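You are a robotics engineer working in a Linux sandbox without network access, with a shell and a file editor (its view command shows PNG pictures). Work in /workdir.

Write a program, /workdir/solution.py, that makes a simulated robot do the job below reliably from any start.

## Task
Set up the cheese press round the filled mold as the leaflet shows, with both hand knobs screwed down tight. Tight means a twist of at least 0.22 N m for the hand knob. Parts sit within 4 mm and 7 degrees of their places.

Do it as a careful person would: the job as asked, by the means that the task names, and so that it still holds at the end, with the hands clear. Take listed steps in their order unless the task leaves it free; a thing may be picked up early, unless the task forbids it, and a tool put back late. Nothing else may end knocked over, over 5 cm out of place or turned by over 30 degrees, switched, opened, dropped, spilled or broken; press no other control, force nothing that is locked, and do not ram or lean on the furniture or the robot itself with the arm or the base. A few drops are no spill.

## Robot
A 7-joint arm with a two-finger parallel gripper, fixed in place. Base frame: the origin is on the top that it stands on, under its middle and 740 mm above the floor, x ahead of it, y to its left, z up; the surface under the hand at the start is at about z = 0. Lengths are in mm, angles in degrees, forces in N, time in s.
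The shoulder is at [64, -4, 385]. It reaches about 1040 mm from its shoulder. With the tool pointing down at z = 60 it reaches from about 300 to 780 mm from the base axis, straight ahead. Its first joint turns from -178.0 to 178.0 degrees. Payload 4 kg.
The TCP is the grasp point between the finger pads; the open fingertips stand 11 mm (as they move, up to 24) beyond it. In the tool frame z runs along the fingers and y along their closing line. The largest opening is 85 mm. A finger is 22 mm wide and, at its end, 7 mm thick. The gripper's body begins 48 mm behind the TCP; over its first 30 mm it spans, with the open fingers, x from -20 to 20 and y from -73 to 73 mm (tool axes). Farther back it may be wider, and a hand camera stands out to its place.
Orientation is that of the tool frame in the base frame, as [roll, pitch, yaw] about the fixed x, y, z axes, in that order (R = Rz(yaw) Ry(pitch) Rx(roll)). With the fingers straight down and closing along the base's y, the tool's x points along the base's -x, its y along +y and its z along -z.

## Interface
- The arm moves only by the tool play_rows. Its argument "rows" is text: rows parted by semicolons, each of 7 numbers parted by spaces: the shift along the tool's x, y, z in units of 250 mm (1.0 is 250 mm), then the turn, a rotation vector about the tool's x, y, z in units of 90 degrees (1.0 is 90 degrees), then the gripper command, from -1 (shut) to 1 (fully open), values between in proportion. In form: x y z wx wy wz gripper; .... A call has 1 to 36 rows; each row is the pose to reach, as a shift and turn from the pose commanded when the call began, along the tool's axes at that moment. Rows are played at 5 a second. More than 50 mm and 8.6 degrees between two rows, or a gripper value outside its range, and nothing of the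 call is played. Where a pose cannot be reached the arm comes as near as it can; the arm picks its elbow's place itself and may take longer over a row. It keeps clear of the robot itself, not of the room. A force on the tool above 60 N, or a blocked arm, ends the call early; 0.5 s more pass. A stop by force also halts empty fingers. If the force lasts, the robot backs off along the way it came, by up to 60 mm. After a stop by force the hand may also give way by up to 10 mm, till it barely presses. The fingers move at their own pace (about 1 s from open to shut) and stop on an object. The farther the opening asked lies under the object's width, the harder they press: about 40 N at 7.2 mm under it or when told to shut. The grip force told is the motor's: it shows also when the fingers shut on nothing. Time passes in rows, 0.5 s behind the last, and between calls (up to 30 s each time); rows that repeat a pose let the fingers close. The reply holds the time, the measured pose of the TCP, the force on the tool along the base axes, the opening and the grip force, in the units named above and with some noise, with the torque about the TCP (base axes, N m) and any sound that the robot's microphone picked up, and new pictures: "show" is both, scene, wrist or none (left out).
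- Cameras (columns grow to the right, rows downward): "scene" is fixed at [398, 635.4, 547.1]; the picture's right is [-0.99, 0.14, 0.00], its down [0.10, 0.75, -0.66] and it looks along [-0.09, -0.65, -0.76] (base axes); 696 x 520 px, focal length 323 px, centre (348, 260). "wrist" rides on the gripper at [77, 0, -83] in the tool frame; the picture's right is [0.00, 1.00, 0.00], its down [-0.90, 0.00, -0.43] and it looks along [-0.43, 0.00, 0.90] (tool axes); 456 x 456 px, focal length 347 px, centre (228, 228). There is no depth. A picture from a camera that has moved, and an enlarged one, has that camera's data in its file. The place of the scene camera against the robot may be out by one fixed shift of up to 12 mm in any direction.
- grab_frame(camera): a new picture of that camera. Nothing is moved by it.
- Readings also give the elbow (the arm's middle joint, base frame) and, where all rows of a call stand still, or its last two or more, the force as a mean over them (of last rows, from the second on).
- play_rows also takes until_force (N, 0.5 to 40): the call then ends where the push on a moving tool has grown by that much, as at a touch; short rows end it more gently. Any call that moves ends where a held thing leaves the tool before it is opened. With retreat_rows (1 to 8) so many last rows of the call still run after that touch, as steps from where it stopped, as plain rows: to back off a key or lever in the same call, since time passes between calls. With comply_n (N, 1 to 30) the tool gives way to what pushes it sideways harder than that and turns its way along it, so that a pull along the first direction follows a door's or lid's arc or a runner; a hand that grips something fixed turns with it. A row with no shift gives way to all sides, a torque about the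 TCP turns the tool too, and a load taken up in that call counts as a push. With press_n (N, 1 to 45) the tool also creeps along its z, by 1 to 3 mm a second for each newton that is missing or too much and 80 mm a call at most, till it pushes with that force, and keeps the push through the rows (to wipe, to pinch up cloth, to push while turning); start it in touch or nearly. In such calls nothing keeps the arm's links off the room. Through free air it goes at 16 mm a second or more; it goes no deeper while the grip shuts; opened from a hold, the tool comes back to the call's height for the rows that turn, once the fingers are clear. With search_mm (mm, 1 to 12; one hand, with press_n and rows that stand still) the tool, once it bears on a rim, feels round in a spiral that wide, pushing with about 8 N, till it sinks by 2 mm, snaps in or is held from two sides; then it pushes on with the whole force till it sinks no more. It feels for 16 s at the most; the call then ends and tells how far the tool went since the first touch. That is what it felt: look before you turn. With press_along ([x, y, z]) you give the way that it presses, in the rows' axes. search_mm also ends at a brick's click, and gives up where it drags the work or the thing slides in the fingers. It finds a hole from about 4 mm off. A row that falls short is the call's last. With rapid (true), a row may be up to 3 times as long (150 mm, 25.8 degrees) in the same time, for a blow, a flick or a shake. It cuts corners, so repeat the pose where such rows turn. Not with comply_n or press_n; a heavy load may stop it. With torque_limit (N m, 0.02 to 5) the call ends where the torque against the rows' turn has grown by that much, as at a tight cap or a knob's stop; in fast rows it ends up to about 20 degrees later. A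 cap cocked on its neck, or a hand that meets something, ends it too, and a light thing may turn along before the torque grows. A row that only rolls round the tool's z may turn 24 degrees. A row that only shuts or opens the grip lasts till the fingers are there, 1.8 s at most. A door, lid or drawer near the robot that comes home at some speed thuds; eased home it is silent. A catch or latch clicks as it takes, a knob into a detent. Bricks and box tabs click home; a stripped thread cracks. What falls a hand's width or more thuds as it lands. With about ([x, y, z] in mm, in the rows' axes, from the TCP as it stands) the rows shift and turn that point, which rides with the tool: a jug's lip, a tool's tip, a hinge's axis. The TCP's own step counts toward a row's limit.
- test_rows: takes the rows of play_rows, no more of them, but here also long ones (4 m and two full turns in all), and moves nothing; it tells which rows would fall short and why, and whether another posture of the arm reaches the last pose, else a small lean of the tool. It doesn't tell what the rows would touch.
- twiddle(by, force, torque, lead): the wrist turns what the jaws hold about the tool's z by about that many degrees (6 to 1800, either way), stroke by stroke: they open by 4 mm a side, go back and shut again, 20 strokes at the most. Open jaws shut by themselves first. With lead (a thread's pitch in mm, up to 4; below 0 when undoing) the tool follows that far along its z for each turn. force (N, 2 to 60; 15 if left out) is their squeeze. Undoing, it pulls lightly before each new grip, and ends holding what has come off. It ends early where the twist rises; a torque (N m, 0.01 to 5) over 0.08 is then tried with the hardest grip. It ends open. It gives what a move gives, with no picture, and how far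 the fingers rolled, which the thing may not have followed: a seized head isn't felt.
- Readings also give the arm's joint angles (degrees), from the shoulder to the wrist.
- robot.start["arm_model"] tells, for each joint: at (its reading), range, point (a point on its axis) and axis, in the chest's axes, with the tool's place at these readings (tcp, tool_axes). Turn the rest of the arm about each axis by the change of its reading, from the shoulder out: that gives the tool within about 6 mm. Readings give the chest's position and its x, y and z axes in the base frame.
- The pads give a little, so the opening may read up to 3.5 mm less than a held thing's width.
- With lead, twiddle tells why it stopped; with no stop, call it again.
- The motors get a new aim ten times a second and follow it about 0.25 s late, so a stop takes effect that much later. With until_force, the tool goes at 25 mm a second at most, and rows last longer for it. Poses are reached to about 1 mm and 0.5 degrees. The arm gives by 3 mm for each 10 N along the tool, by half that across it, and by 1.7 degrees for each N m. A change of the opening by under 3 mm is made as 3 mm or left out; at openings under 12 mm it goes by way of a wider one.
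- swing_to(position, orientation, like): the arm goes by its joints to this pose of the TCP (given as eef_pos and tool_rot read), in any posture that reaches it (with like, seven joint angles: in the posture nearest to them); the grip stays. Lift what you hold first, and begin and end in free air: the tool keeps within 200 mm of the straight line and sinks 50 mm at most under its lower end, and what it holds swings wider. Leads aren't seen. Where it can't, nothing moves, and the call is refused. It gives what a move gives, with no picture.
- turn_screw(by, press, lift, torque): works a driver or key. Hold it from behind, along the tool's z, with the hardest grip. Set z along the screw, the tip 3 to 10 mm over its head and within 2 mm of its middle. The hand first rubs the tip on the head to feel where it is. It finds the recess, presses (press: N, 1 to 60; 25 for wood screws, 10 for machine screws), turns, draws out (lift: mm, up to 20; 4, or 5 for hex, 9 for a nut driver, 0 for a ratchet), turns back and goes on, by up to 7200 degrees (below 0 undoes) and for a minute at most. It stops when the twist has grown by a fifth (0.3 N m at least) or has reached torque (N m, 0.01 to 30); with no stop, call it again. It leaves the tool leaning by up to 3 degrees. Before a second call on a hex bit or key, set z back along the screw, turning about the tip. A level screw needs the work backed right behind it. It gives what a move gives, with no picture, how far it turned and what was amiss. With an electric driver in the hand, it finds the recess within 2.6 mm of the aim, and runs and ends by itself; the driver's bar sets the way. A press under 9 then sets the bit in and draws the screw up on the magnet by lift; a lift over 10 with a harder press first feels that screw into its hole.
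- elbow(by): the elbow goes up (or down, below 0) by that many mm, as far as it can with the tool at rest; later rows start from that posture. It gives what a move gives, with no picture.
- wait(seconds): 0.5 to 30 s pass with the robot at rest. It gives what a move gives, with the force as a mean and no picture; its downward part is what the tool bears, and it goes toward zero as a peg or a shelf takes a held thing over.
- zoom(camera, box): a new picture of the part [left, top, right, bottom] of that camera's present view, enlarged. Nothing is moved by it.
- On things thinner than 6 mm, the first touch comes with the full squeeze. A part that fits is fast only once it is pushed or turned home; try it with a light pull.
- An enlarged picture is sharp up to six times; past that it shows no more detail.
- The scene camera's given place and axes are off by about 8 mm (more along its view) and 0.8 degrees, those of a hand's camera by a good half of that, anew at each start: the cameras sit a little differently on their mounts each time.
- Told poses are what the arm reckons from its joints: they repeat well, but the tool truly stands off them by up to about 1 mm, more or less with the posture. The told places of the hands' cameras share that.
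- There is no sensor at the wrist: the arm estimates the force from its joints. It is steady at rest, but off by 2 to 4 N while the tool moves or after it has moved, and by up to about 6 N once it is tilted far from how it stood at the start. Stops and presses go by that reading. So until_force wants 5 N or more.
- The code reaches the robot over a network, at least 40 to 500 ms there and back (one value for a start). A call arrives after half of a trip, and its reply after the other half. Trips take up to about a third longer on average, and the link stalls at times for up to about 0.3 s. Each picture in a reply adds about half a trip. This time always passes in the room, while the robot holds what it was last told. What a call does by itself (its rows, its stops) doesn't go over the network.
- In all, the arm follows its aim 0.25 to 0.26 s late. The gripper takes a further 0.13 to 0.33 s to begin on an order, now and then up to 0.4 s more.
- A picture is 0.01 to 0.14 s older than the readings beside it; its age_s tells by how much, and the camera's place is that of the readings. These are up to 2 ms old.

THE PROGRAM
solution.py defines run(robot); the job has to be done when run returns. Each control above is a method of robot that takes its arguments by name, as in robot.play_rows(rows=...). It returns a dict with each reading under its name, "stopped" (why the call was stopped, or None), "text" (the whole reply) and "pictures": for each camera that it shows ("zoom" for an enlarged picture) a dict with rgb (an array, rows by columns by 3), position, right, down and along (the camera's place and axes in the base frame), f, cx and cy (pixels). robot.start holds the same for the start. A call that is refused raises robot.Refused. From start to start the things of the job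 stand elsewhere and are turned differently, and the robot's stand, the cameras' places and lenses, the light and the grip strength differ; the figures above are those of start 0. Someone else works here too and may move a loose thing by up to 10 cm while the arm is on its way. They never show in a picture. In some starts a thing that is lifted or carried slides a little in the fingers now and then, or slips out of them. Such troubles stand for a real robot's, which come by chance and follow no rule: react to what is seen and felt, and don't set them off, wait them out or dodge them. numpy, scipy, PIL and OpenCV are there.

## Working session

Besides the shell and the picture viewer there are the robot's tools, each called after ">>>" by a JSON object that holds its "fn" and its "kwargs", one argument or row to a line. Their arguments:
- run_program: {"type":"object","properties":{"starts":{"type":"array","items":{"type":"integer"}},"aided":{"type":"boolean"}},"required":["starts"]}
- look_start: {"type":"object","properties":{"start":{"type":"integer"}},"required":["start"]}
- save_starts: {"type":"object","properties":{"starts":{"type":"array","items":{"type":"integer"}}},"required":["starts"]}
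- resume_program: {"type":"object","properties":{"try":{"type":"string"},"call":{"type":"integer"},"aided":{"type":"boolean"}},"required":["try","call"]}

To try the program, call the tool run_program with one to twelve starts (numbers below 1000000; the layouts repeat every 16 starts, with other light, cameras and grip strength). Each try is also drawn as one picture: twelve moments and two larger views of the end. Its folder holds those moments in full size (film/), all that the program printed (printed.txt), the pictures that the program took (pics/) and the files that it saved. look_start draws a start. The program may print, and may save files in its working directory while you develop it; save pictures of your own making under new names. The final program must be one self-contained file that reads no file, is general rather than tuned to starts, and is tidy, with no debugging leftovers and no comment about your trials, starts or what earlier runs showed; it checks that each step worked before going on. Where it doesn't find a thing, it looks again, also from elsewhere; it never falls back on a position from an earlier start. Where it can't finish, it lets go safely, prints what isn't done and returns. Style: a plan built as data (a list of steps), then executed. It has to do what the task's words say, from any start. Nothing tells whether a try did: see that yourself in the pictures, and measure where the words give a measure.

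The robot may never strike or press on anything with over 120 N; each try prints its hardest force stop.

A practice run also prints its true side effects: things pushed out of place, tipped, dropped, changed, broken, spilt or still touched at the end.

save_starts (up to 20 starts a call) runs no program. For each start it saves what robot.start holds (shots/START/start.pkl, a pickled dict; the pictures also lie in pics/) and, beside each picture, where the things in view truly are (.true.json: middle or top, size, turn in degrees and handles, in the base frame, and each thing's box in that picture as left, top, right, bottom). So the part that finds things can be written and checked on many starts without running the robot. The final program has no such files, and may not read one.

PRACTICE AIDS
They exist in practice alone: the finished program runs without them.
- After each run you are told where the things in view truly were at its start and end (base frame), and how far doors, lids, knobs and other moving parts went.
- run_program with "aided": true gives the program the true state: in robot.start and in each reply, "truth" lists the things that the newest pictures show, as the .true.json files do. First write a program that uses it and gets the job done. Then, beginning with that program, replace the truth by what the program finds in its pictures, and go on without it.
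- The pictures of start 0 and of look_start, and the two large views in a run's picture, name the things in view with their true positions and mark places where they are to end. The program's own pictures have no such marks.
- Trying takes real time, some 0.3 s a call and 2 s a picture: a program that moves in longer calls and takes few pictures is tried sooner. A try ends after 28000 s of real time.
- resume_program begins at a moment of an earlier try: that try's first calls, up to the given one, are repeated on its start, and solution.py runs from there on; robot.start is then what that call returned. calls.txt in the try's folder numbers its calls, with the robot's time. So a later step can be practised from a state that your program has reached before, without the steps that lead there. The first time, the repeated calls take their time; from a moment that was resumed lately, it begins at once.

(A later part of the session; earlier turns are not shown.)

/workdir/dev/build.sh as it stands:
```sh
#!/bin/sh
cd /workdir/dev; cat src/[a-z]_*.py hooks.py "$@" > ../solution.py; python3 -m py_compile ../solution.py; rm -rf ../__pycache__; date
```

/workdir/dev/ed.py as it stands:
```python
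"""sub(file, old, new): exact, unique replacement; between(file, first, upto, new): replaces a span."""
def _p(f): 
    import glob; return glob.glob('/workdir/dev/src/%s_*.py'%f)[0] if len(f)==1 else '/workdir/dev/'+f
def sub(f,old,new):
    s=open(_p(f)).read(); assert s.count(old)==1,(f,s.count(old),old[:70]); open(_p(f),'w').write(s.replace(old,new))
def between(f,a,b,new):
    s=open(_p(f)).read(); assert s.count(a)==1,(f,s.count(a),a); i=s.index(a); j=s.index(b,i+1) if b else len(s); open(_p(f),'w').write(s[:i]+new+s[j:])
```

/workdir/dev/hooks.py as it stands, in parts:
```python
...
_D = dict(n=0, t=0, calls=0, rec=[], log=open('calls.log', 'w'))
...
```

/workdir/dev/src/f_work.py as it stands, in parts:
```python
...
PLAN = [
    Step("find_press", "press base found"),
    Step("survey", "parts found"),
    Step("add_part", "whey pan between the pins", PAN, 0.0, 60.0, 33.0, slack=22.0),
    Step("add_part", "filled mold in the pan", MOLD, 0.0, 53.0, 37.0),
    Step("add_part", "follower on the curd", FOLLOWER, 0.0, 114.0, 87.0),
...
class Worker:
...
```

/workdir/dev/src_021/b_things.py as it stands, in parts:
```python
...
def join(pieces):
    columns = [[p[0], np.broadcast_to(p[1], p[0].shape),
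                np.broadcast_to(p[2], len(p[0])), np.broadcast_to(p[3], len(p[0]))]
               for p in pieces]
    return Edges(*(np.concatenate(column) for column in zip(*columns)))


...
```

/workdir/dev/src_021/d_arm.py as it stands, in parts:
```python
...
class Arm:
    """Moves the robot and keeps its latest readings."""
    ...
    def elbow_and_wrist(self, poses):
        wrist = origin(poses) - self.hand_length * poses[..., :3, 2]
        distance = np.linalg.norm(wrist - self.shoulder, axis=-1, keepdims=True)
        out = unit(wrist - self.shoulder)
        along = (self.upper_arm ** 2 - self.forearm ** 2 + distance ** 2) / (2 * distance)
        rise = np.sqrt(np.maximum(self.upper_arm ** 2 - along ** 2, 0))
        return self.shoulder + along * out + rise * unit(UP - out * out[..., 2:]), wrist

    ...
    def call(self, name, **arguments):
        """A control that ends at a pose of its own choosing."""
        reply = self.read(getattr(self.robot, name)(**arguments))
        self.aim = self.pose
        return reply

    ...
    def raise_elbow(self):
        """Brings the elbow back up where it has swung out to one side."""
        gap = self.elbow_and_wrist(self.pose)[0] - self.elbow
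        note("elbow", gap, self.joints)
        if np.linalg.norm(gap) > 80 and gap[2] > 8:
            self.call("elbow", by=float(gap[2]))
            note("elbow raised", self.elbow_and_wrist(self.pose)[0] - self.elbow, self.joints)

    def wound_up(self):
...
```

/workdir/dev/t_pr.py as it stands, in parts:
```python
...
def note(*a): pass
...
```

```bash
cd /workdir/runs; awk '$1>=218 && $1<=240' 023_start105/calls.log | sed -E 's/\{[^}]*\}//; s/\[[^]]*\] \[[^]]*\] [0-9.]+ [0-9.]+ \[/[/' | cut -c1-170; for d in 021_* 022_* 023_*; do grep "elbow raised" -B1 $d/notes.log | grep -v "^--" | cut -c1-110 | sed "s/^/$d /"; done
```

```text
218 play_rows  350.6 [275.5, 231.0, 250.3] [179.7, 0.2, 105.2] [1.7, 25.8, -59.9, 122.1, 30.8, 48.5, 24.8] []
219 play_rows  351.5 [276.5, 231.2, 250.3] [179.7, 0.2, 105.2] [1.7, 25.9, -59.9, 122.0, 30.8, 48.6, 24.8] []
220 play_rows  352.9 [276.8, 231.4, 244.0] [179.8, 0.2, 105.2] [2.6, 26.6, -58.9, 122.4, 31.8, 47.6, 24.0] ["stopped in row 4: the force on the tool changed by as much as
221 play_rows  357.8 [276.5, 232.0, 243.4] [-180.0, 0.2, -55.1] [34.9, 16.2, -14.2, 123.3, 5.7, 41.1, -108.0] []
222 play_rows  359.4 [276.5, 232.0, 243.4] [179.9, 0.2, -55.1] [34.9, 16.2, -14.2, 123.3, 5.7, 41.1, -108.0] ["stopped in row 4: the force on the tool changed by as much 
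223 play_rows  361.0 [276.5, 232.0, 243.4] [179.9, 0.2, -55.1] [34.9, 16.2, -14.2, 123.3, 5.7, 41.1, -108.0] ['mean force: [-1.14, 0.23, 0.48]']
224 play_rows  366.5 [276.3, 232.8, 243.5] [-179.7, -0.2, 107.1] [4.4, 25.6, -55.6, 122.1, 28.8, 46.7, 29.2] []
225 play_rows  367.6 [276.3, 232.8, 244.6] [-179.7, -0.1, 107.0] [4.3, 25.4, -55.7, 122.1, 28.7, 46.8, 29.3] []
226 twiddle  419.2 [277.0, 231.8, 242.4] [179.6, 0.7, -73.1] [46.7, 15.5, 1.0, 123.9, -1.7, 40.7, -117.6] ['mean force: [-0.15, -0.26, 0.56]', 'fingers rolled: 720.0', 's
227 play_rows  425.4 [277.0, 231.8, 242.9] [-179.5, -0.6, 106.8] [13.5, 20.7, -41.0, 122.6, 18.7, 43.1, 40.3] []
228 play_rows  426.4 [275.8, 231.5, 241.6] [-180.0, -0.1, 106.8] [14.4, 20.4, -40.6, 123.1, 19.4, 42.7, 39.1] []
229 twiddle  477.7 [277.1, 231.7, 239.5] [179.1, -0.1, -73.1] [51.2, 16.3, 6.1, 123.4, -3.1, 41.3, -116.1] ['mean force: [0.11, -0.83, 0.39]', 'fingers rolled: 720.0', 's
230 play_rows  483.7 [276.9, 231.6, 239.7] [-179.4, 0.2, 106.8] [17.6, 20.4, -36.4, 122.6, 17.4, 42.7, 41.5] []
231 twiddle  537.0 [277.3, 232.1, 236.6] [178.5, 0.3, -48.1] [95.4, 77.9, 118.5, 124.4, -61.6, 106.1, -11.8] ['mean force: [-1.25, -1.13, -0.84]', 'fingers rolled: 515.0'
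232 play_rows  537.9 [277.3, 232.1, 236.6] [178.5, 0.3, -48.1] [95.4, 77.9, 118.5, 124.4, -61.6, 106.1, -11.8] ['mean force: [-1.3, -1.03, -0.75]']
233 play_rows  539.7 [278.6, 233.2, 306.8] [178.5, 0.3, -48.1] [101.0, 61.7, 116.6, 117.3, -51.2, 98.5, -22.1] []
234 elbow  541.1 [278.4, 233.2, 306.6] [178.4, 0.4, -48.0] [106.1, 49.1, 106.5, 117.4, -45.7, 84.8, -33.2] ['out of reach, approached as far as the arm can: row 1']
235 test_rows  None None None None None None None None ["would fall short: row 8, 9, 10, 11, 12, 13, 14, 15, 16, 17, 18, 19, 20, 21, 22, 23, 24, 25, 26 (row 8: the arm wo
236 test_rows  None None None None None None None None ["would fall short: row 8, 9, 10, 11, 12, 13, 14, 15, 16, 17, 18, 19, 20, 21, 22, 23, 24, 25, 26, 27, 28, 29, 30 (r
237 test_rows  None None None None None None None None ['every row is in reach']
238 play_rows  545.7 [173.7, 381.5, 98.4] [179.5, 0.7, 21.9] [109.7, 55.3, 56.6, 116.9, -65.4, 49.2, 8.8] ["out of reach, approached as far as the arm can: row 16 (row 16
239 wait  547.2 [174.0, 381.3, 98.3] [179.6, 0.7, 21.8] [109.7, 55.3, 56.7, 116.9, -65.5, 49.3, 8.8] ['mean force: [0.37, 0.0, 0.01]']
240 elbow  549.6 [173.8, 381.4, 98.6] [179.6, 0.7, 21.8] [84.8, 42.5, 16.9, 116.0, -27.1, 26.0, -25.6] []
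021_start80 [94 c58 p16] elbow [-81.03  -2.34  10.92] [73.2, 37.8, -24.2, 112.0, 25.2, 35.5, -29.0]
021_start80 [96 c59 p16] elbow raised [-55.93  -1.32   4.87] [78.4, 36.4, -16.6, 112.2, 17.3, 33.9, -21.5]
021_start81 [787 c283 p58] elbow [ 111.87 -143.45   63.48] [91.2, 39.8, 72.6, 96.0, -39.7, 74.2, -175.7]
021_start81 [788 c284 p58] elbow raised [ 111.94 -143.46   63.46] [91.2, 39.8, 72.6, 96.0, -39.7, 74.1, -175.7]
021_start81 [841 c293 p59] elbow [ 74.75 -54.46  24.11] [78.0, 48.0, 43.0, 60.2, -31.2, 82.0, -128.6]
021_start81 [843 c294 p59] elbow raised [ 38.93 -25.38   5.98] [69.7, 44.8, 22.9, 59.6, -16.7, 78.4, -137.0]
021_start82 [834 c300 p63] elbow [  41.57 -192.2    59.41] [84.3, 32.0, 88.6, 115.6, -35.2, 67.9, -160.7]
021_start82 [835 c301 p63] elbow raised [  37.15 -127.55   25.77] [80.2, 22.3, 75.0, 115.6, -25.3, 60.9, -173.2]
021_start82 [913 c309 p64] elbow [-137.43   66.46   32.92] [0.4, 25.7, -73.7, 114.6, 28.0, 61.1, 146.7]
021_start82 [915 c310 p64] elbow raised [-50.35  30.31   4.92] [21.1, 13.4, -40.6, 115.0, 10.2, 55.5, 166.9]
021_start83 [488 c218 p48] elbow [  17.58 -252.92  101.13] [83.1, 40.9, 100.6, 118.2, -42.0, 76.1, -162.3]
021_start83 [489 c219 p48] elbow raised [  30.33 -184.1    51.04] [83.9, 29.2, 89.8, 118.2, -33.0, 66.1, -174.9]
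021_start83 [639 c244 p51] elbow [-150.52 -239.91  126.48] [51.2, 45.4, 107.6, 120.7, -43.9, 80.4, -164.3]
021_start83 [640 c245 p51] elbow raised [-105.09 -203.58   77.65] [54.3, 35.2, 100.1, 120.7, -37.4, 71.0, -174.7]
021_start83 [684 c254 p52] elbow [-126.48 -225.37  102.45] [53.2, 40.6, 103.8, 120.8, -40.9, 75.3, -157.8]
021_start83 [685 c255 p52] elbow raised [ -64.98 -159.53   41.39] [55.3, 25.8, 91.2, 120.9, -29.4, 63.0, -174.6]
021_start83 [729 c263 p53] elbow [  21.27 -248.51   97.25] [84.0, 40.1, 100.0, 118.2, -41.1, 75.0, -163.1]
021_start83 [730 c264 p53] elbow raised [  31.72 -192.21   56.08] [84.8, 30.4, 91.2, 118.2, -33.6, 66.8, -173.6]
021_start83 [784 c272 p54] elbow [ -88.35 -191.26   63.95] [54.6, 32.2, 96.4, 120.7, -34.7, 67.7, -98.9]
021_start83 [786 c273 p54] elbow raised [-17.26 -63.17   5.93] [41.4, 11.3, 62.6, 120.5, -12.2, 55.0, -128.9]
021_start85 [194 c104 p25] elbow [-54.39 -73.57  13.07] [-9.3, 32.8, 34.2, 128.6, -39.5, 28.8, 40.8]
021_start85 [196 c105 p25] elbow raised [-32.33 -44.56   5.09] [-18.0, 30.7, 22.0, 128.2, -27.1, 25.0, 28.1]
021_start85 [707 c303 p67] elbow [  27.59 -110.11   18.2 ] [79.7, 18.3, 74.9, 118.2, -21.5, 58.8, -165.5]
021_start85 [708 c304 p67] elbow raised [ 26.35 -99.02  14.29] [77.8, 16.9, 71.6, 118.1, -19.7, 58.1, -167.8]
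021_start85 [895 c333 p70] elbow [ -46.35 -125.68   24.55] [54.3, 20.0, 85.2, 120.6, -23.5, 59.9, -162.0]
021_start85 [896 c334 p70] elbow raised [-29.63 -93.83  13.44] [50.6, 15.1, 76.6, 120.4, -17.8, 57.3, -169.4]
021_start85 [941 c343 p71] elbow [-115.43 -216.52   89.46] [54.1, 38.0, 102.1, 121.0, -39.1, 72.8, -160.2]
021_start85 [942 c344 p71] elbow raised [ -66.49 -161.4    42.66] [55.7, 26.1, 92.0, 121.0, -29.5, 63.3, -174.0]
021_start86 [1018 c420 p90] elbow [  81.8  -151.96   48.72] [88.9, 31.8, 76.2, 107.7, -33.7, 68.5, -171.0]
021_start86 [1019 c421 p90] elbow raised [  77.19 -140.22   41.54] [87.6, 29.9, 72.9, 107.6, -31.6, 67.1, -173.5]
021_start86 [1060 c430 p91] elbow [  74.27 -128.13   34.64] [87.4, 27.9, 70.3, 108.3, -29.2, 64.6, -130.1]
021_start86 [1062 c431 p91] elbow raised [ 36.35 -51.81   6.66] [68.7, 18.6, 39.5, 107.9, -13.8, 58.2, -147.3]
021_start87 [493 c220 p48] elbow [  57.55 -227.91   86.09] [91.7, 37.8, 97.3, 117.2, -39.6, 72.7, -175.2]
021_start87 [494 c221 p48] elbow raised [  57.51 -227.95   86.1 ] [91.7, 37.8, 97.2, 117.2, -39.6, 72.7, -175.2]
021_start87 [720 c257 p52] elbow [ -30.42 -210.66   82.93] [53.7, 41.5, 83.1, 102.6, -42.7, 76.1, -170.2]
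021_start87 [721 c258 p52] elbow raised [ -21.54 -189.59   64.81] [52.3, 37.6, 77.4, 102.5, -38.7, 72.6, -174.3]
021_start88 [801 c281 p59] elbow [ -16.53 -126.93   25.76] [46.1, 25.1, 64.8, 108.7, -25.7, 62.5, -137.3]
021_start88 [803 c282 p59] elbow raised [ -3.34 -57.8    4.61] [28.0, 17.9, 36.7, 108.1, -12.6, 58.0, -152.1]
021_start89 [674 c266 p58] elbow [ 123.2  -287.55  170.83] [106.0, 53.6, 111.8, 118.8, -48.4, 88.7, -173.3]
021_start89 [675 c267 p58] elbow raised [ 122.23 -287.59  171.12] [106.0, 53.6, 111.8, 118.8, -48.4, 88.7, -173.3]
021_start89 [914 c302 p62] elbow [  10.78 -226.72   85.11] [74.0, 39.0, 91.3, 112.0, -40.8, 74.1, -164.0]
021_start89 [915 c303 p62] elbow raised [  20.65 -167.69   44.32] [71.8, 29.2, 79.1, 112.0, -31.7, 65.9, -175.2]
021_start90 [624 c254 p59] elbow [-50.07 -85.79  13.79] [28.5, 17.3, 66.7, 116.1, -18.9, 59.3, -88.8]
021_start90 [626 c255 p59] elbow raised [-28.45 -53.8    5.79] [16.9, 13.2, 50.0, 115.8, -12.5, 57.2, -96.9]
021_start90 [825 c285 p62] elbow [-81.45 -65.42  18.46] [-12.6, 27.8, 49.4, 98.4, -23.0, 64.7, -89.7]
021_start90 [827 c286 p62] elbow raised [-39.56 -35.79   4.44] [-26.1, 23.8, 28.4, 98.0, -12.6, 61.6, -100.1]
021_start90 [880 c293 p63] elbow [-113.99  -82.76   35.54] [-6.3, 32.1, 61.7, 98.9, -30.6, 67.9, -142.0]
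021_start90 [882 c294 p63] elbow raised [-35.66 -30.96   4.15] [-28.1, 23.5, 25.8, 98.1, -11.8, 61.1, -160.7]
021_start91 [614 c261 p57] elbow [-42.89 -71.92  21.46] [-9.0, 49.9, 41.2, 54.8, -30.7, 84.2, -145.6]
021_start91 [616 c262 p57] elbow raised [-17.4  -33.84   4.08] [-17.0, 47.2, 20.1, 54.1, -15.0, 80.8, -154.0]
021_start91 [824 c308 p63] elbow [-82.35 -95.07  28.61] [0.4, 32.4, 54.9, 94.3, -28.2, 68.0, -130.1]
021_start91 [826 c309 p63] elbow raised [-32.13 -41.87   5.14] [-16.7, 26.4, 26.5, 93.4, -12.9, 63.2, -144.6]
021_start91 [868 c316 p64] elbow [-123.4  -126.32   59.11] [7.1, 39.5, 70.5, 94.6, -38.6, 74.1, -169.4]
021_start91 [869 c317 p64] elbow raised [-107.28 -114.39   46.02] [4.7, 36.6, 64.5, 94.4, -34.6, 71.5, -173.1]
022_start100 [808 c296 p60] elbow [ -32.22 -121.17   34.23] [20.2, 41.1, 52.3, 79.1, -32.4, 75.6, -156.0]
022_start100 [810 c297 p60] elbow raised [ -9.46 -49.     5.45] [5.5, 35.0, 23.4, 78.4, -14.0, 69.7, -170.2]
022_start101 [477 c217 p47] elbow [  32.57 -148.71   33.36] [84.3, 23.7, 84.2, 118.2, -27.0, 61.9, -149.0]
022_start101 [479 c218 p47] elbow raised [ 18.75 -58.76   5.3 ] [67.6, 12.0, 55.0, 117.9, -11.9, 55.6, -168.2]
022_start101 [613 c242 p50] elbow [ -56.49 -146.66   34.27] [55.1, 23.6, 88.8, 120.3, -26.7, 61.9, -144.7]
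022_start101 [615 c243 p50] elbow raised [-14.6  -55.97   4.14] [39.2, 10.4, 59.4, 120.0, -10.7, 55.3, -165.6]
022_start101 [656 c250 p51] elbow [-111.44 -212.37   85.12] [53.6, 37.1, 100.8, 120.7, -38.8, 72.1, -161.1]
022_start101 [657 c251 p51] elbow raised [ -64.11 -156.3    40.09] [54.8, 25.3, 90.5, 120.7, -29.1, 62.7, -174.9]
022_start101 [703 c260 p52] elbow [  22.9  -244.84   93.9 ] [84.1, 39.5, 99.3, 118.1, -40.5, 74.1, -164.0]
022_start101 [704 c261 p52] elbow raised [  32.01 -186.95   52.82] [84.6, 29.7, 90.1, 118.1, -32.7, 65.9, -174.8]
022_start101 [748 c270 p53] elbow [-128.93 -228.41  105.94] [52.5, 41.5, 104.0, 120.8, -41.7, 75.8, -156.8]
022_start101 [749 c271 p53] elbow raised [ -67.76 -161.76   43.67] [54.2, 26.5, 90.8, 120.7, -30.2, 63.4, -173.3]
022_start101 [794 c279 p54] elbow [  22.63 -247.56   97.68] [83.6, 40.2, 99.6, 118.4, -41.5, 74.5, -162.7]
022_start101 [796 c280 p54] elbow raised [  32.11 -180.98   49.77] [84.2, 28.8, 89.0, 118.4, -32.4, 65.0, -175.2]
022_start101 [833 c288 p55] elbow [ -34.29 -108.56   17.77] [51.0, 17.5, 78.3, 120.4, -20.0, 57.7, -40.6]
022_start101 [834 c289 p55] elbow raised [-14.91 -56.39   4.73] [37.9, 10.8, 57.8, 120.2, -10.8, 54.7, -52.5]
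022_start102 [894 c305 p61] elbow [  65.11 -108.65   25.34] [83.9, 25.3, 63.7, 108.0, -25.7, 62.8, -146.6]
022_start102 [896 c306 p61] elbow raised [ 32.6  -46.33   5.29] [65.8, 18.3, 36.0, 107.5, -12.8, 58.2, -160.9]
022_start103 [602 c261 p60] elbow [  55.39 -157.37   40.97] [90.3, 26.6, 84.7, 116.8, -29.6, 64.2, -158.6]
022_start103 [603 c262 p60] elbow raised [ 38.36 -86.41  12.97] [81.7, 16.6, 66.0, 116.6, -17.9, 58.1, -173.4]
022_start103 [801 c294 p63] elbow [ -10.88 -157.2    42.06] [49.2, 32.5, 68.3, 101.9, -32.4, 68.5, -166.2]
022_start103 [802 c295 p63] elbow raised [  -2.94 -114.27   22.15] [42.4, 27.1, 54.9, 101.7, -24.4, 64.2, -174.5]
022_start92 [770 c256 p52] elbow [  41.06 -210.74   71.6 ] [85.1, 34.9, 92.0, 115.8, -37.6, 69.9, -152.6]
022_start92 [772 c257 p52] elbow raised [ 32.58 -97.19  14.61] [76.3, 18.3, 66.4, 115.6, -19.8, 58.2, -174.8]
022_start93 [862 c300 p63] elbow [ 16.17 -78.06  10.98] [41.4, 27.6, 38.3, 94.6, -19.0, 64.6, -121.3]
022_start93 [864 c301 p63] elbow raised [ 11.54 -51.21   4.91] [33.9, 25.9, 26.8, 94.3, -13.2, 63.2, -126.8]
022_start93 [915 c308 p64] elbow [ 17.4  -78.37  10.73] [41.7, 28.0, 38.0, 94.3, -18.3, 64.6, -116.2]
022_start93 [917 c309 p64] elbow raised [ 12.67 -52.53   4.82] [34.8, 26.4, 27.4, 94.1, -12.9, 63.3, -121.3]
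022_start94 [853 c325 p67] elbow [ 113.08 -141.61   56.65] [96.7, 35.5, 75.5, 103.5, -37.0, 70.4, -175.2]
022_start94 [854 c326 p67] elbow raised [ 113.14 -141.79   56.69] [96.6, 35.5, 75.4, 103.6, -37.0, 70.3, -175.2]
022_start94 [911 c335 p68] elbow [ 49.82 -92.61  25.19] [57.1, 41.9, 44.8, 73.7, -29.5, 76.2, -118.3]
022_start94 [913 c336 p68] elbow raised [ 27.71 -45.6    6.11] [47.0, 38.2, 24.2, 73.1, -15.9, 72.3, -128.1]
022_start95 [676 c259 p56] elbow [ 30.54 -90.36  12.99] [75.2, 17.2, 64.5, 115.7, -18.5, 57.7, -97.2]
022_start95 [678 c260 p56] elbow raised [ 20.7  -52.27   3.98] [62.5, 13.1, 46.5, 115.4, -11.5, 55.7, -105.7]
022_start95 [718 c267 p57] elbow [  42.97 -196.82   62.52] [85.0, 32.8, 89.4, 115.7, -35.5, 68.1, -161.2]
022_start95 [719 c268 p57] elbow raised [  37.97 -122.57   23.54] [80.2, 21.6, 73.5, 115.6, -23.8, 60.2, -175.7]
022_start95 [787 c276 p58] elbow [-113.99   58.1    22.68] [1.5, 21.8, -69.0, 115.5, 23.8, 58.0, 128.1]
022_start95 [789 c277 p58] elbow raised [-48.92  29.72   4.53] [20.1, 12.8, -41.2, 116.0, 9.9, 54.2, 143.7]
022_start95 [826 c284 p59] elbow [  39.72 -135.41   29.47] [81.5, 23.6, 76.8, 115.7, -26.2, 61.3, -168.0]
022_start95 [827 c285 p59] elbow raised [  38.57 -125.31   25.29] [80.4, 22.1, 74.1, 115.6, -24.4, 60.5, -170.3]
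022_start95 [881 c293 p60] elbow [-87.34  47.87  13.41] [7.1, 18.0, -59.8, 115.4, 18.4, 56.3, 124.5]
022_start95 [883 c294 p60] elbow raised [-52.29  32.07   5.41] [18.7, 13.4, -43.4, 115.7, 10.9, 54.6, 132.9]
022_start97 [742 c282 p58] elbow [ 113.14 -146.77   65.93] [91.3, 40.5, 73.5, 95.7, -40.3, 75.1, -175.1]
022_start97 [743 c283 p58] elbow raised [ 113.47 -146.48   65.73] [91.3, 40.5, 73.4, 95.8, -40.3, 75.1, -175.1]
022_start98 [60 c33 p11] elbow [-140.61   29.97   37.08] [51.2, 48.9, -38.0, 116.5, 55.3, 34.4, -60.4]
022_start98 [62 c34 p11] elbow raised [-49.47  10.91   4.22] [68.0, 42.3, -12.7, 117.2, 22.6, 22.7, -30.5]
022_start98 [475 c254 p60] elbow [-93.23  46.02  21.66] [48.6, 57.7, -26.2, 94.7, 38.5, 36.7, -28.2]
022_start98 [477 c255 p60] elbow raised [-39.34  18.71   3.98] [58.2, 54.5, -10.1, 95.2, 15.8, 31.5, -10.1]
022_start98 [906 c333 p72] elbow [  40.66 -192.67   58.62] [84.4, 31.9, 88.6, 115.6, -35.1, 68.0, -160.9]
022_start98 [907 c334 p72] elbow raised [  37.48 -125.28   24.61] [80.1, 22.0, 74.5, 115.5, -24.8, 60.8, -173.8]
022_start98 [976 c343 p73] elbow [-105.93   54.85   20.12] [3.9, 20.8, -65.9, 115.1, 22.3, 58.0, 128.7]
022_start98 [978 c344 p73] elbow raised [-53.58  32.51   5.23] [19.1, 13.6, -43.2, 115.5, 11.1, 55.0, 141.3]
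022_start99 [470 c215 p48] elbow [  33.33 -164.68   40.78] [83.7, 26.3, 86.1, 117.7, -29.3, 64.1, -157.8]
022_start99 [472 c216 p48] elbow raised [ 25.86 -92.44  12.6 ] [75.7, 16.3, 67.8, 117.4, -17.8, 58.1, -172.7]
022_start99 [619 c242 p51] elbow [ -71.43 -162.74   44.29] [54.4, 26.6, 92.0, 120.4, -30.4, 64.5, -154.4]
022_start99 [620 c243 p51] elbow raised [-29.32 -89.31  12.06] [47.9, 14.7, 74.0, 120.1, -17.6, 57.5, -171.2]
022_start99 [663 c252 p52] elbow [-116.77 -219.5    93.49] [53.9, 38.7, 102.5, 120.8, -39.6, 73.3, -159.7]
022_start99 [665 c253 p52] elbow raised [ -67.6  -162.51   43.29] [55.6, 26.4, 92.1, 120.9, -29.9, 63.4, -173.7]
022_start99 [709 c261 p53] elbow [  21.96 -250.69   99.46] [84.4, 40.5, 100.7, 118.6, -41.4, 74.9, -163.2]
022_start99 [710 c262 p53] elbow raised [  32.77 -185.75   51.37] [85.4, 29.3, 90.5, 118.6, -32.7, 65.5, -175.4]
022_start99 [765 c270 p54] elbow [-119.77 -218.81   94.99] [52.7, 39.1, 102.0, 120.8, -40.2, 73.8, -129.4]
022_start99 [767 c271 p54] elbow raised [-18.15 -61.07   5.9 ] [39.9, 11.2, 61.5, 120.5, -12.7, 54.9, -167.0]
023_start104 [762 c286 p58] elbow [ -49.32 -210.99   79.82] [54.1, 38.8, 87.0, 108.8, -40.6, 73.6, -164.2]
023_start104 [763 c287 p58] elbow raised [ -27.97 -167.07   46.49] [51.4, 31.0, 76.1, 108.8, -32.8, 66.9, -173.1]
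023_start104 [856 c302 p60] elbow [ -18.81 -136.45   29.81] [47.5, 26.5, 67.4, 108.6, -27.3, 63.5, -35.2]
023_start104 [858 c303 p60] elbow raised [ -4.78 -65.48   6.91] [30.6, 18.7, 40.4, 108.1, -14.1, 58.4, -50.0]
023_start105 [540 c233 p51] elbow [ 106.71 -317.    219.74] [101.0, 61.7, 116.6, 117.3, -51.2, 98.5, -22.1]
023_start105 [541 c234 p51] elbow raised [ 125.9  -260.53  143.26] [106.1, 49.1, 106.5, 117.4, -45.7, 84.8, -33.2]
023_start105 [547 c239 p51] elbow [191.67 -63.04  78.13] [109.7, 55.3, 56.7, 116.9, -65.5, 49.3, 8.8]
023_start105 [550 c240 p51] elbow raised [ 50.56 -15.21   4.23] [84.8, 42.5, 16.9, 116.0, -27.1, 26.0, -25.6]
023_start105 [782 c274 p55] elbow [ 17.5  -77.62   9.31] [57.1, 17.8, 51.5, 111.6, -16.3, 58.3, -65.0]
023_start105 [783 c275 p55] elbow raised [ 14.68 -59.68   5.18] [50.8, 16.1, 42.7, 111.5, -12.9, 57.4, -69.0]
023_start106 [278 c162 p39] elbow [84.4  38.15 19.2 ] [-80.2, 58.1, -26.5, 80.3, 30.2, 48.8, -22.9]
023_start106 [279 c163 p39] elbow raised [43.3  19.38  4.75] [-72.9, 55.4, -12.5, 80.8, 14.4, 45.4, -11.9]
023_start106 [572 c245 p56] elbow [-114.46 -158.57   57.07] [38.0, 31.1, 90.0, 116.6, -33.6, 68.1, -152.5]
023_start106 [574 c246 p56] elbow raised [-46.56 -82.47  13.07] [28.7, 16.6, 66.0, 116.4, -17.9, 58.7, -172.7]
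023_start106 [770 c276 p59] elbow [-149.05  -99.13   58.58] [-1.3, 37.2, 73.2, 99.3, -37.7, 72.4, -162.5]
023_start106 [771 c277 p59] elbow raised [-90.92 -70.23  22.46] [-10.3, 28.6, 53.5, 99.0, -25.4, 65.1, -174.7]
023_start107 [742 c307 p63] elbow [-140.03 -135.1    75.92] [8.6, 42.8, 76.1, 94.3, -42.7, 77.4, -170.6]
023_start107 [744 c308 p63] elbow raised [-119.42 -122.5    56.3 ] [6.3, 38.8, 69.1, 94.2, -37.8, 73.7, -174.9]
023_start107 [785 c316 p64] elbow [-124.02 -125.04   59.46] [6.7, 39.7, 70.5, 94.4, -39.0, 74.3, -168.9]
023_start107 [786 c317 p64] elbow raised [-106.24 -113.12   45.66] [4.3, 36.6, 64.1, 94.3, -34.7, 71.4, -172.8]
023_start108 [725 c267 p56] elbow [  41.19 -163.69   42.83] [83.7, 27.4, 83.4, 115.4, -30.5, 64.9, -154.6]
023_start108 [726 c268 p56] elbow raised [ 30.54 -92.93  13.73] [75.1, 17.6, 64.8, 115.2, -18.9, 58.6, -168.9]
023_start108 [765 c276 p57] elbow [  41.58 -188.54   56.42] [84.6, 31.4, 88.1, 115.7, -34.5, 67.3, -155.1]
023_start108 [767 c277 p57] elbow raised [ 30.97 -92.26  13.57] [74.6, 17.6, 64.1, 115.5, -18.9, 58.1, -174.4]
023_start109 [776 c309 p63] elbow [ 17.08 -81.28  11.44] [43.1, 27.1, 39.9, 95.8, -19.2, 63.3, -131.3]
023_start109 [777 c310 p63] elbow raised [ 13.05 -58.4    6.51] [37.1, 25.5, 30.4, 95.6, -14.4, 62.0, -136.0]
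023_start109 [817 c317 p64] elbow [  20.11 -173.61   57.63] [58.5, 38.7, 70.6, 95.9, -38.0, 73.0, -175.4]
023_start109 [818 c318 p64] elbow raised [  20.53 -173.63   57.45] [58.5, 38.7, 70.5, 95.9, -38.0, 73.0, -175.4]
023_start111 [646 c259 p54] elbow [ 30.15 -91.37  13.28] [73.7, 17.6, 63.4, 115.0, -18.9, 58.6, -96.7]
023_start111 [648 c260 p54] elbow raised [ 20.37 -53.19   4.35] [61.0, 13.6, 45.4, 114.7, -12.1, 56.5, -105.1]
023_start111 [686 c267 p55] elbow [  41.98 -197.     62.48] [84.4, 32.8, 89.2, 115.6, -35.7, 68.5, -160.5]
023_start111 [688 c268 p55] elbow raised [  37.39 -124.86   24.03] [79.8, 22.0, 73.8, 115.5, -24.5, 60.6, -174.5]
023_start111 [787 c283 p57] elbow [  38.5  -129.43   26.97] [80.4, 22.7, 75.0, 115.5, -25.3, 60.9, -164.7]
023_start111 [788 c284 p57] elbow raised [ 30.85 -88.39  11.99] [73.1, 17.3, 62.0, 115.3, -18.2, 57.7, -173.4]
023_start114 [734 c279 p57] elbow [  39.99 -140.21   30.94] [83.0, 23.8, 79.0, 115.8, -26.6, 61.7, -138.9]
023_start114 [736 c280 p57] elbow raised [ 21.64 -53.93   5.  ] [63.7, 13.2, 47.7, 115.3, -11.5, 56.0, -157.4]
023_start114 [837 c294 p59] elbow [-77.6   43.5   11.32] [9.7, 16.7, -56.2, 115.3, 16.8, 56.2, 109.0]
023_start114 [839 c295 p59] elbow raised [-50.2   30.06   4.38] [20.6, 13.1, -41.4, 115.5, 10.6, 54.9, 115.9]
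023_start116 [730 c272 p56] elbow [-19.4  -84.38  15.34] [13.3, 36.8, 37.7, 79.4, -23.0, 71.3, -116.0]
023_start116 [731 c273 p56] elbow raised [ -9.35 -50.47   5.51] [5.8, 34.6, 24.0, 79.1, -14.6, 69.1, -122.6]
023_start116 [782 c280 p57] elbow [-17.57 -78.97  13.81] [12.2, 36.5, 35.5, 79.4, -21.4, 70.8, -125.2]
023_start116 [783 c281 p57] elbow raised [ -8.17 -43.27   3.43] [3.9, 34.4, 20.5, 79.0, -12.2, 68.8, -132.4]
023_start118 [821 c307 p61] elbow [  84.32 -158.48   53.33] [90.2, 32.7, 78.1, 108.4, -35.0, 68.1, -164.5]
023_start118 [822 c308 p61] elbow raised [  73.38 -124.45   33.23] [86.6, 27.5, 68.9, 108.3, -28.9, 64.0, -171.4]
023_start118 [863 c317 p62] elbow [ 74.93 -64.95  19.72] [78.5, 36.5, 42.4, 82.1, -25.1, 70.9, -114.6]
023_start118 [864 c318 p62] elbow raised [ 42.97 -33.75   5.6 ] [69.0, 33.4, 25.1, 81.7, -14.6, 67.9, -123.1]
023_start134 [784 c300 p60] elbow [ 50.16 -76.74  12.87] [77.4, 21.0, 52.2, 108.0, -19.2, 60.0, -156.3]
023_start134 [786 c301 p60] elbow raised [ 35.84 -50.21   5.6 ] [68.1, 18.4, 38.8, 107.7, -13.4, 58.4, -162.7]
```

```bash
cd /workdir/dev; python3 - <<'EOF'
from ed import *
sub('d', '''        gap = self.elbow_and_wrist(self.pose)[0] - self.elbow
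        note("elbow", gap, self.joints)
        if np.linalg.norm(gap) > 80 and gap[2] > 8:
            self.call("elbow", by=float(gap[2]))
            note("elbow raised", self.elbow_and_wrist(self.pose)[0] - self.elbow, self.joints)
''', '''        for least in (8, 70, 70):
            gap = self.elbow_and_wrist(self.pose)[0] - self.elbow
            if np.linalg.norm(gap) > 80 and gap[2] > least:
                self.call("elbow", by=float(gap[2]))
                note("elbow raised", gap, self.elbow_and_wrist(self.pose)[0] - self.elbow, self.joints)
''')
EOF
cat x_drop.py; cat t_drop.py; cd ../runs; grep -h LOST 021_*/notes.log 022_*/notes.log 023_*/notes.log 015_*/notes.log| cut -d' ' -f5- | tr '\n' ';'
```

```text
# ---- test: let parts fall from a leaning hand, once a step
_bo = Worker.bring_over; _dropped = set()
def _drop_first(self, step):
    rs = np.random.RandomState(int(abs(self.room.table[0, 3] * 1000)) % 100000 + PLAN.index(step))
    if step.kind.tilts and step not in _dropped and rs.rand() < (0.9 if step.kind is KNOB else 0.45):
        _dropped.add(step)
        spots = self.free_spots(step.kind)[:10]
        which, headings = grid(np.arange(len(spots)), np.arange(0, 360, 30.0))
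        poses = shift(spots[which] + 105 * UP) @ stance(headings, 0 * headings + rs.choice([-55, -45, 40]))
        free = self.room_for(poses, self.balls(), spare=10) > 20
        self.travel_to_any(poses, np.where(free, which + rs.rand(len(which)) * 3, np.inf))
        self.arm.grip(WIDE)
        raise Setback("TEST DROP")
    _dropped.add(step)
    return _bo(self, step)
Worker.bring_over = _drop_first
"""For each loss in the given runs: the true rest afterwards (board frame) and what followed."""
import sys,glob,re,pickle,numpy as np
INV={'whey pan':'whey pan','filled mold':'filled cheese mold','follower':'follower','pusher block':'pusher block','pressure bar':'pressure bar','spring':'press spring','thrust collar':'thrust collar','hand knob':'hand knob'}
for d in sorted(glob.glob('/workdir/runs/%03d_*'%int(sys.argv[1]))):
    L=open(d+'/notes.log').read().split('\n'); R={x['n']:x for x in pickle.load(open(d+'/rec.pkl','rb'))}; print('==',d[-11:])
    for i,l in enumerate(L):
        m=re.match(r'\[\d+ c\d+ p(\d+)\] LOST (.*) \[(.*)\]',l)
        if not m: continue
        n=int(m.group(1)); name=INV[m.group(2)]; B=np.linalg.inv(R[max(k for k in R if k<=n)]['board']); p=np.array(m.group(3).split(),float)
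        before=[t['centre'] for k in R if k<=n for t in R[k]['truth'] or [] if t['name']==name]
        after=[t for k in sorted(R) if n<k<n+14 for t in R[k]['truth'] or [] if t['name']==name and all(np.linalg.norm(np.subtract(t['centre'],b))>4 for b in before)]
        ev=[]
        for e in L[i+1:]:
            if 'STEP' in e or 'LOST' in e: break
            s=re.search(r'SETBACK (.*)',e)
            if s: ev.append(s.group(1).replace('the '+m.group(2),'').strip()[:22])
            s=re.search(r'gripped \D* ([\d.]+) (\w+)',e)
            if s: ev.append('G'+s.group(2)[0])
        out=[]
        for e in ev:
            if out and out[-1][0]==e: out[-1][1]+=1
            else: out.append([e,1])
        print(' p%d'%n,m.group(2),'from z%.0f'%p[2],'->',after and ((B@[*after[0]['centre'],1])[:3].round().astype(int).tolist(),after[0]['tilt']),' | '.join(e+('x%d'%c if c>1 else '') for e,c in out))
filled mold [  8.67 412.18  73.6 ];follower [451.13 207.7   73.18];thrust collar [435.04  89.95 167.8 ];follower [ 184.21 -223.49   72.51];pusher block [ 334.17 -186.09  109.39];thrust collar [ 426.21 -171.06   48.44];hand knob [474.41 452.74 134.42];hand knob [544.78 386.97  48.84];pusher block [336.42 -79.6   59.95];follower [ 197.96 -473.38   24.39];filled mold [615.89 120.11  73.76];hand knob [275.21 453.    24.61];pusher block [392.11  -8.1   29.69];pressure bar [712.87 416.86  25.18];pressure bar [ 46.74 466.65  60.65];spring [247.1  272.85  40.4 ];spring [379.46 273.34  49.5 ];
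```

```bash
cd /workdir/dev; cat > x_slip.py <<'EOF'

# ---- test: parts fall out of the moving hand early in the carry
_S = dict(rs=None, left=None, n=0)
_play = Arm.play
def _slip_play(self, poses, **o):
    if _S['rs'] is None: _S['rs'] = np.random.RandomState(int(self.robot.start['pictures']['wrist']['rgb'].sum()) % 100000)
    rs = _S['rs']
    if self.opening > 0: _S['left'] = None; _S['shut'] = False
    elif not _S.get('shut'):
        _S['shut'] = True; _S['left'] = int(4 + rs.rand() * 20) if rs.rand() < 0.42 and _D.get('step', 0) < 13 and _D.get('slips', 0) < 2 else None
    elif _S['left'] is not None and not o:
        k = _S['left']
        if k < len(poses):
            poses = np.asarray(poses)[:k + 3]; rows = self.rows(poses).split('; ')
            rows = [r if i < k else r.rsplit(' ', 1)[0] + ' 1' for i, r in enumerate(rows)]
            self.call('play_rows', rows='; '.join(rows)); self.call('wait', seconds=1.0); _S['left'] = None
            _play(self, [self.aim] * 2); _D['slips'] = _D.get('slips', 0) + 1
            return False
        _S['left'] -= len(poses)
    return _play(self, poses, **o)
Arm.play = _slip_play
_co2 = Worker.carry_out
def _co3(self, step):
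    _D['step'] = PLAN.index(step); _D['slips'] = 0
    if step.action == 'tighten': return True
    return _co2(self, step)
Worker.carry_out = _co3
_screw = Worker.screw
Worker.screw = lambda self, knob, d: _screw(self, knob, min(d, 1.0))
EOF
sh build.sh x_slip.py
```

```text
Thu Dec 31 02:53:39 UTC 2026
```

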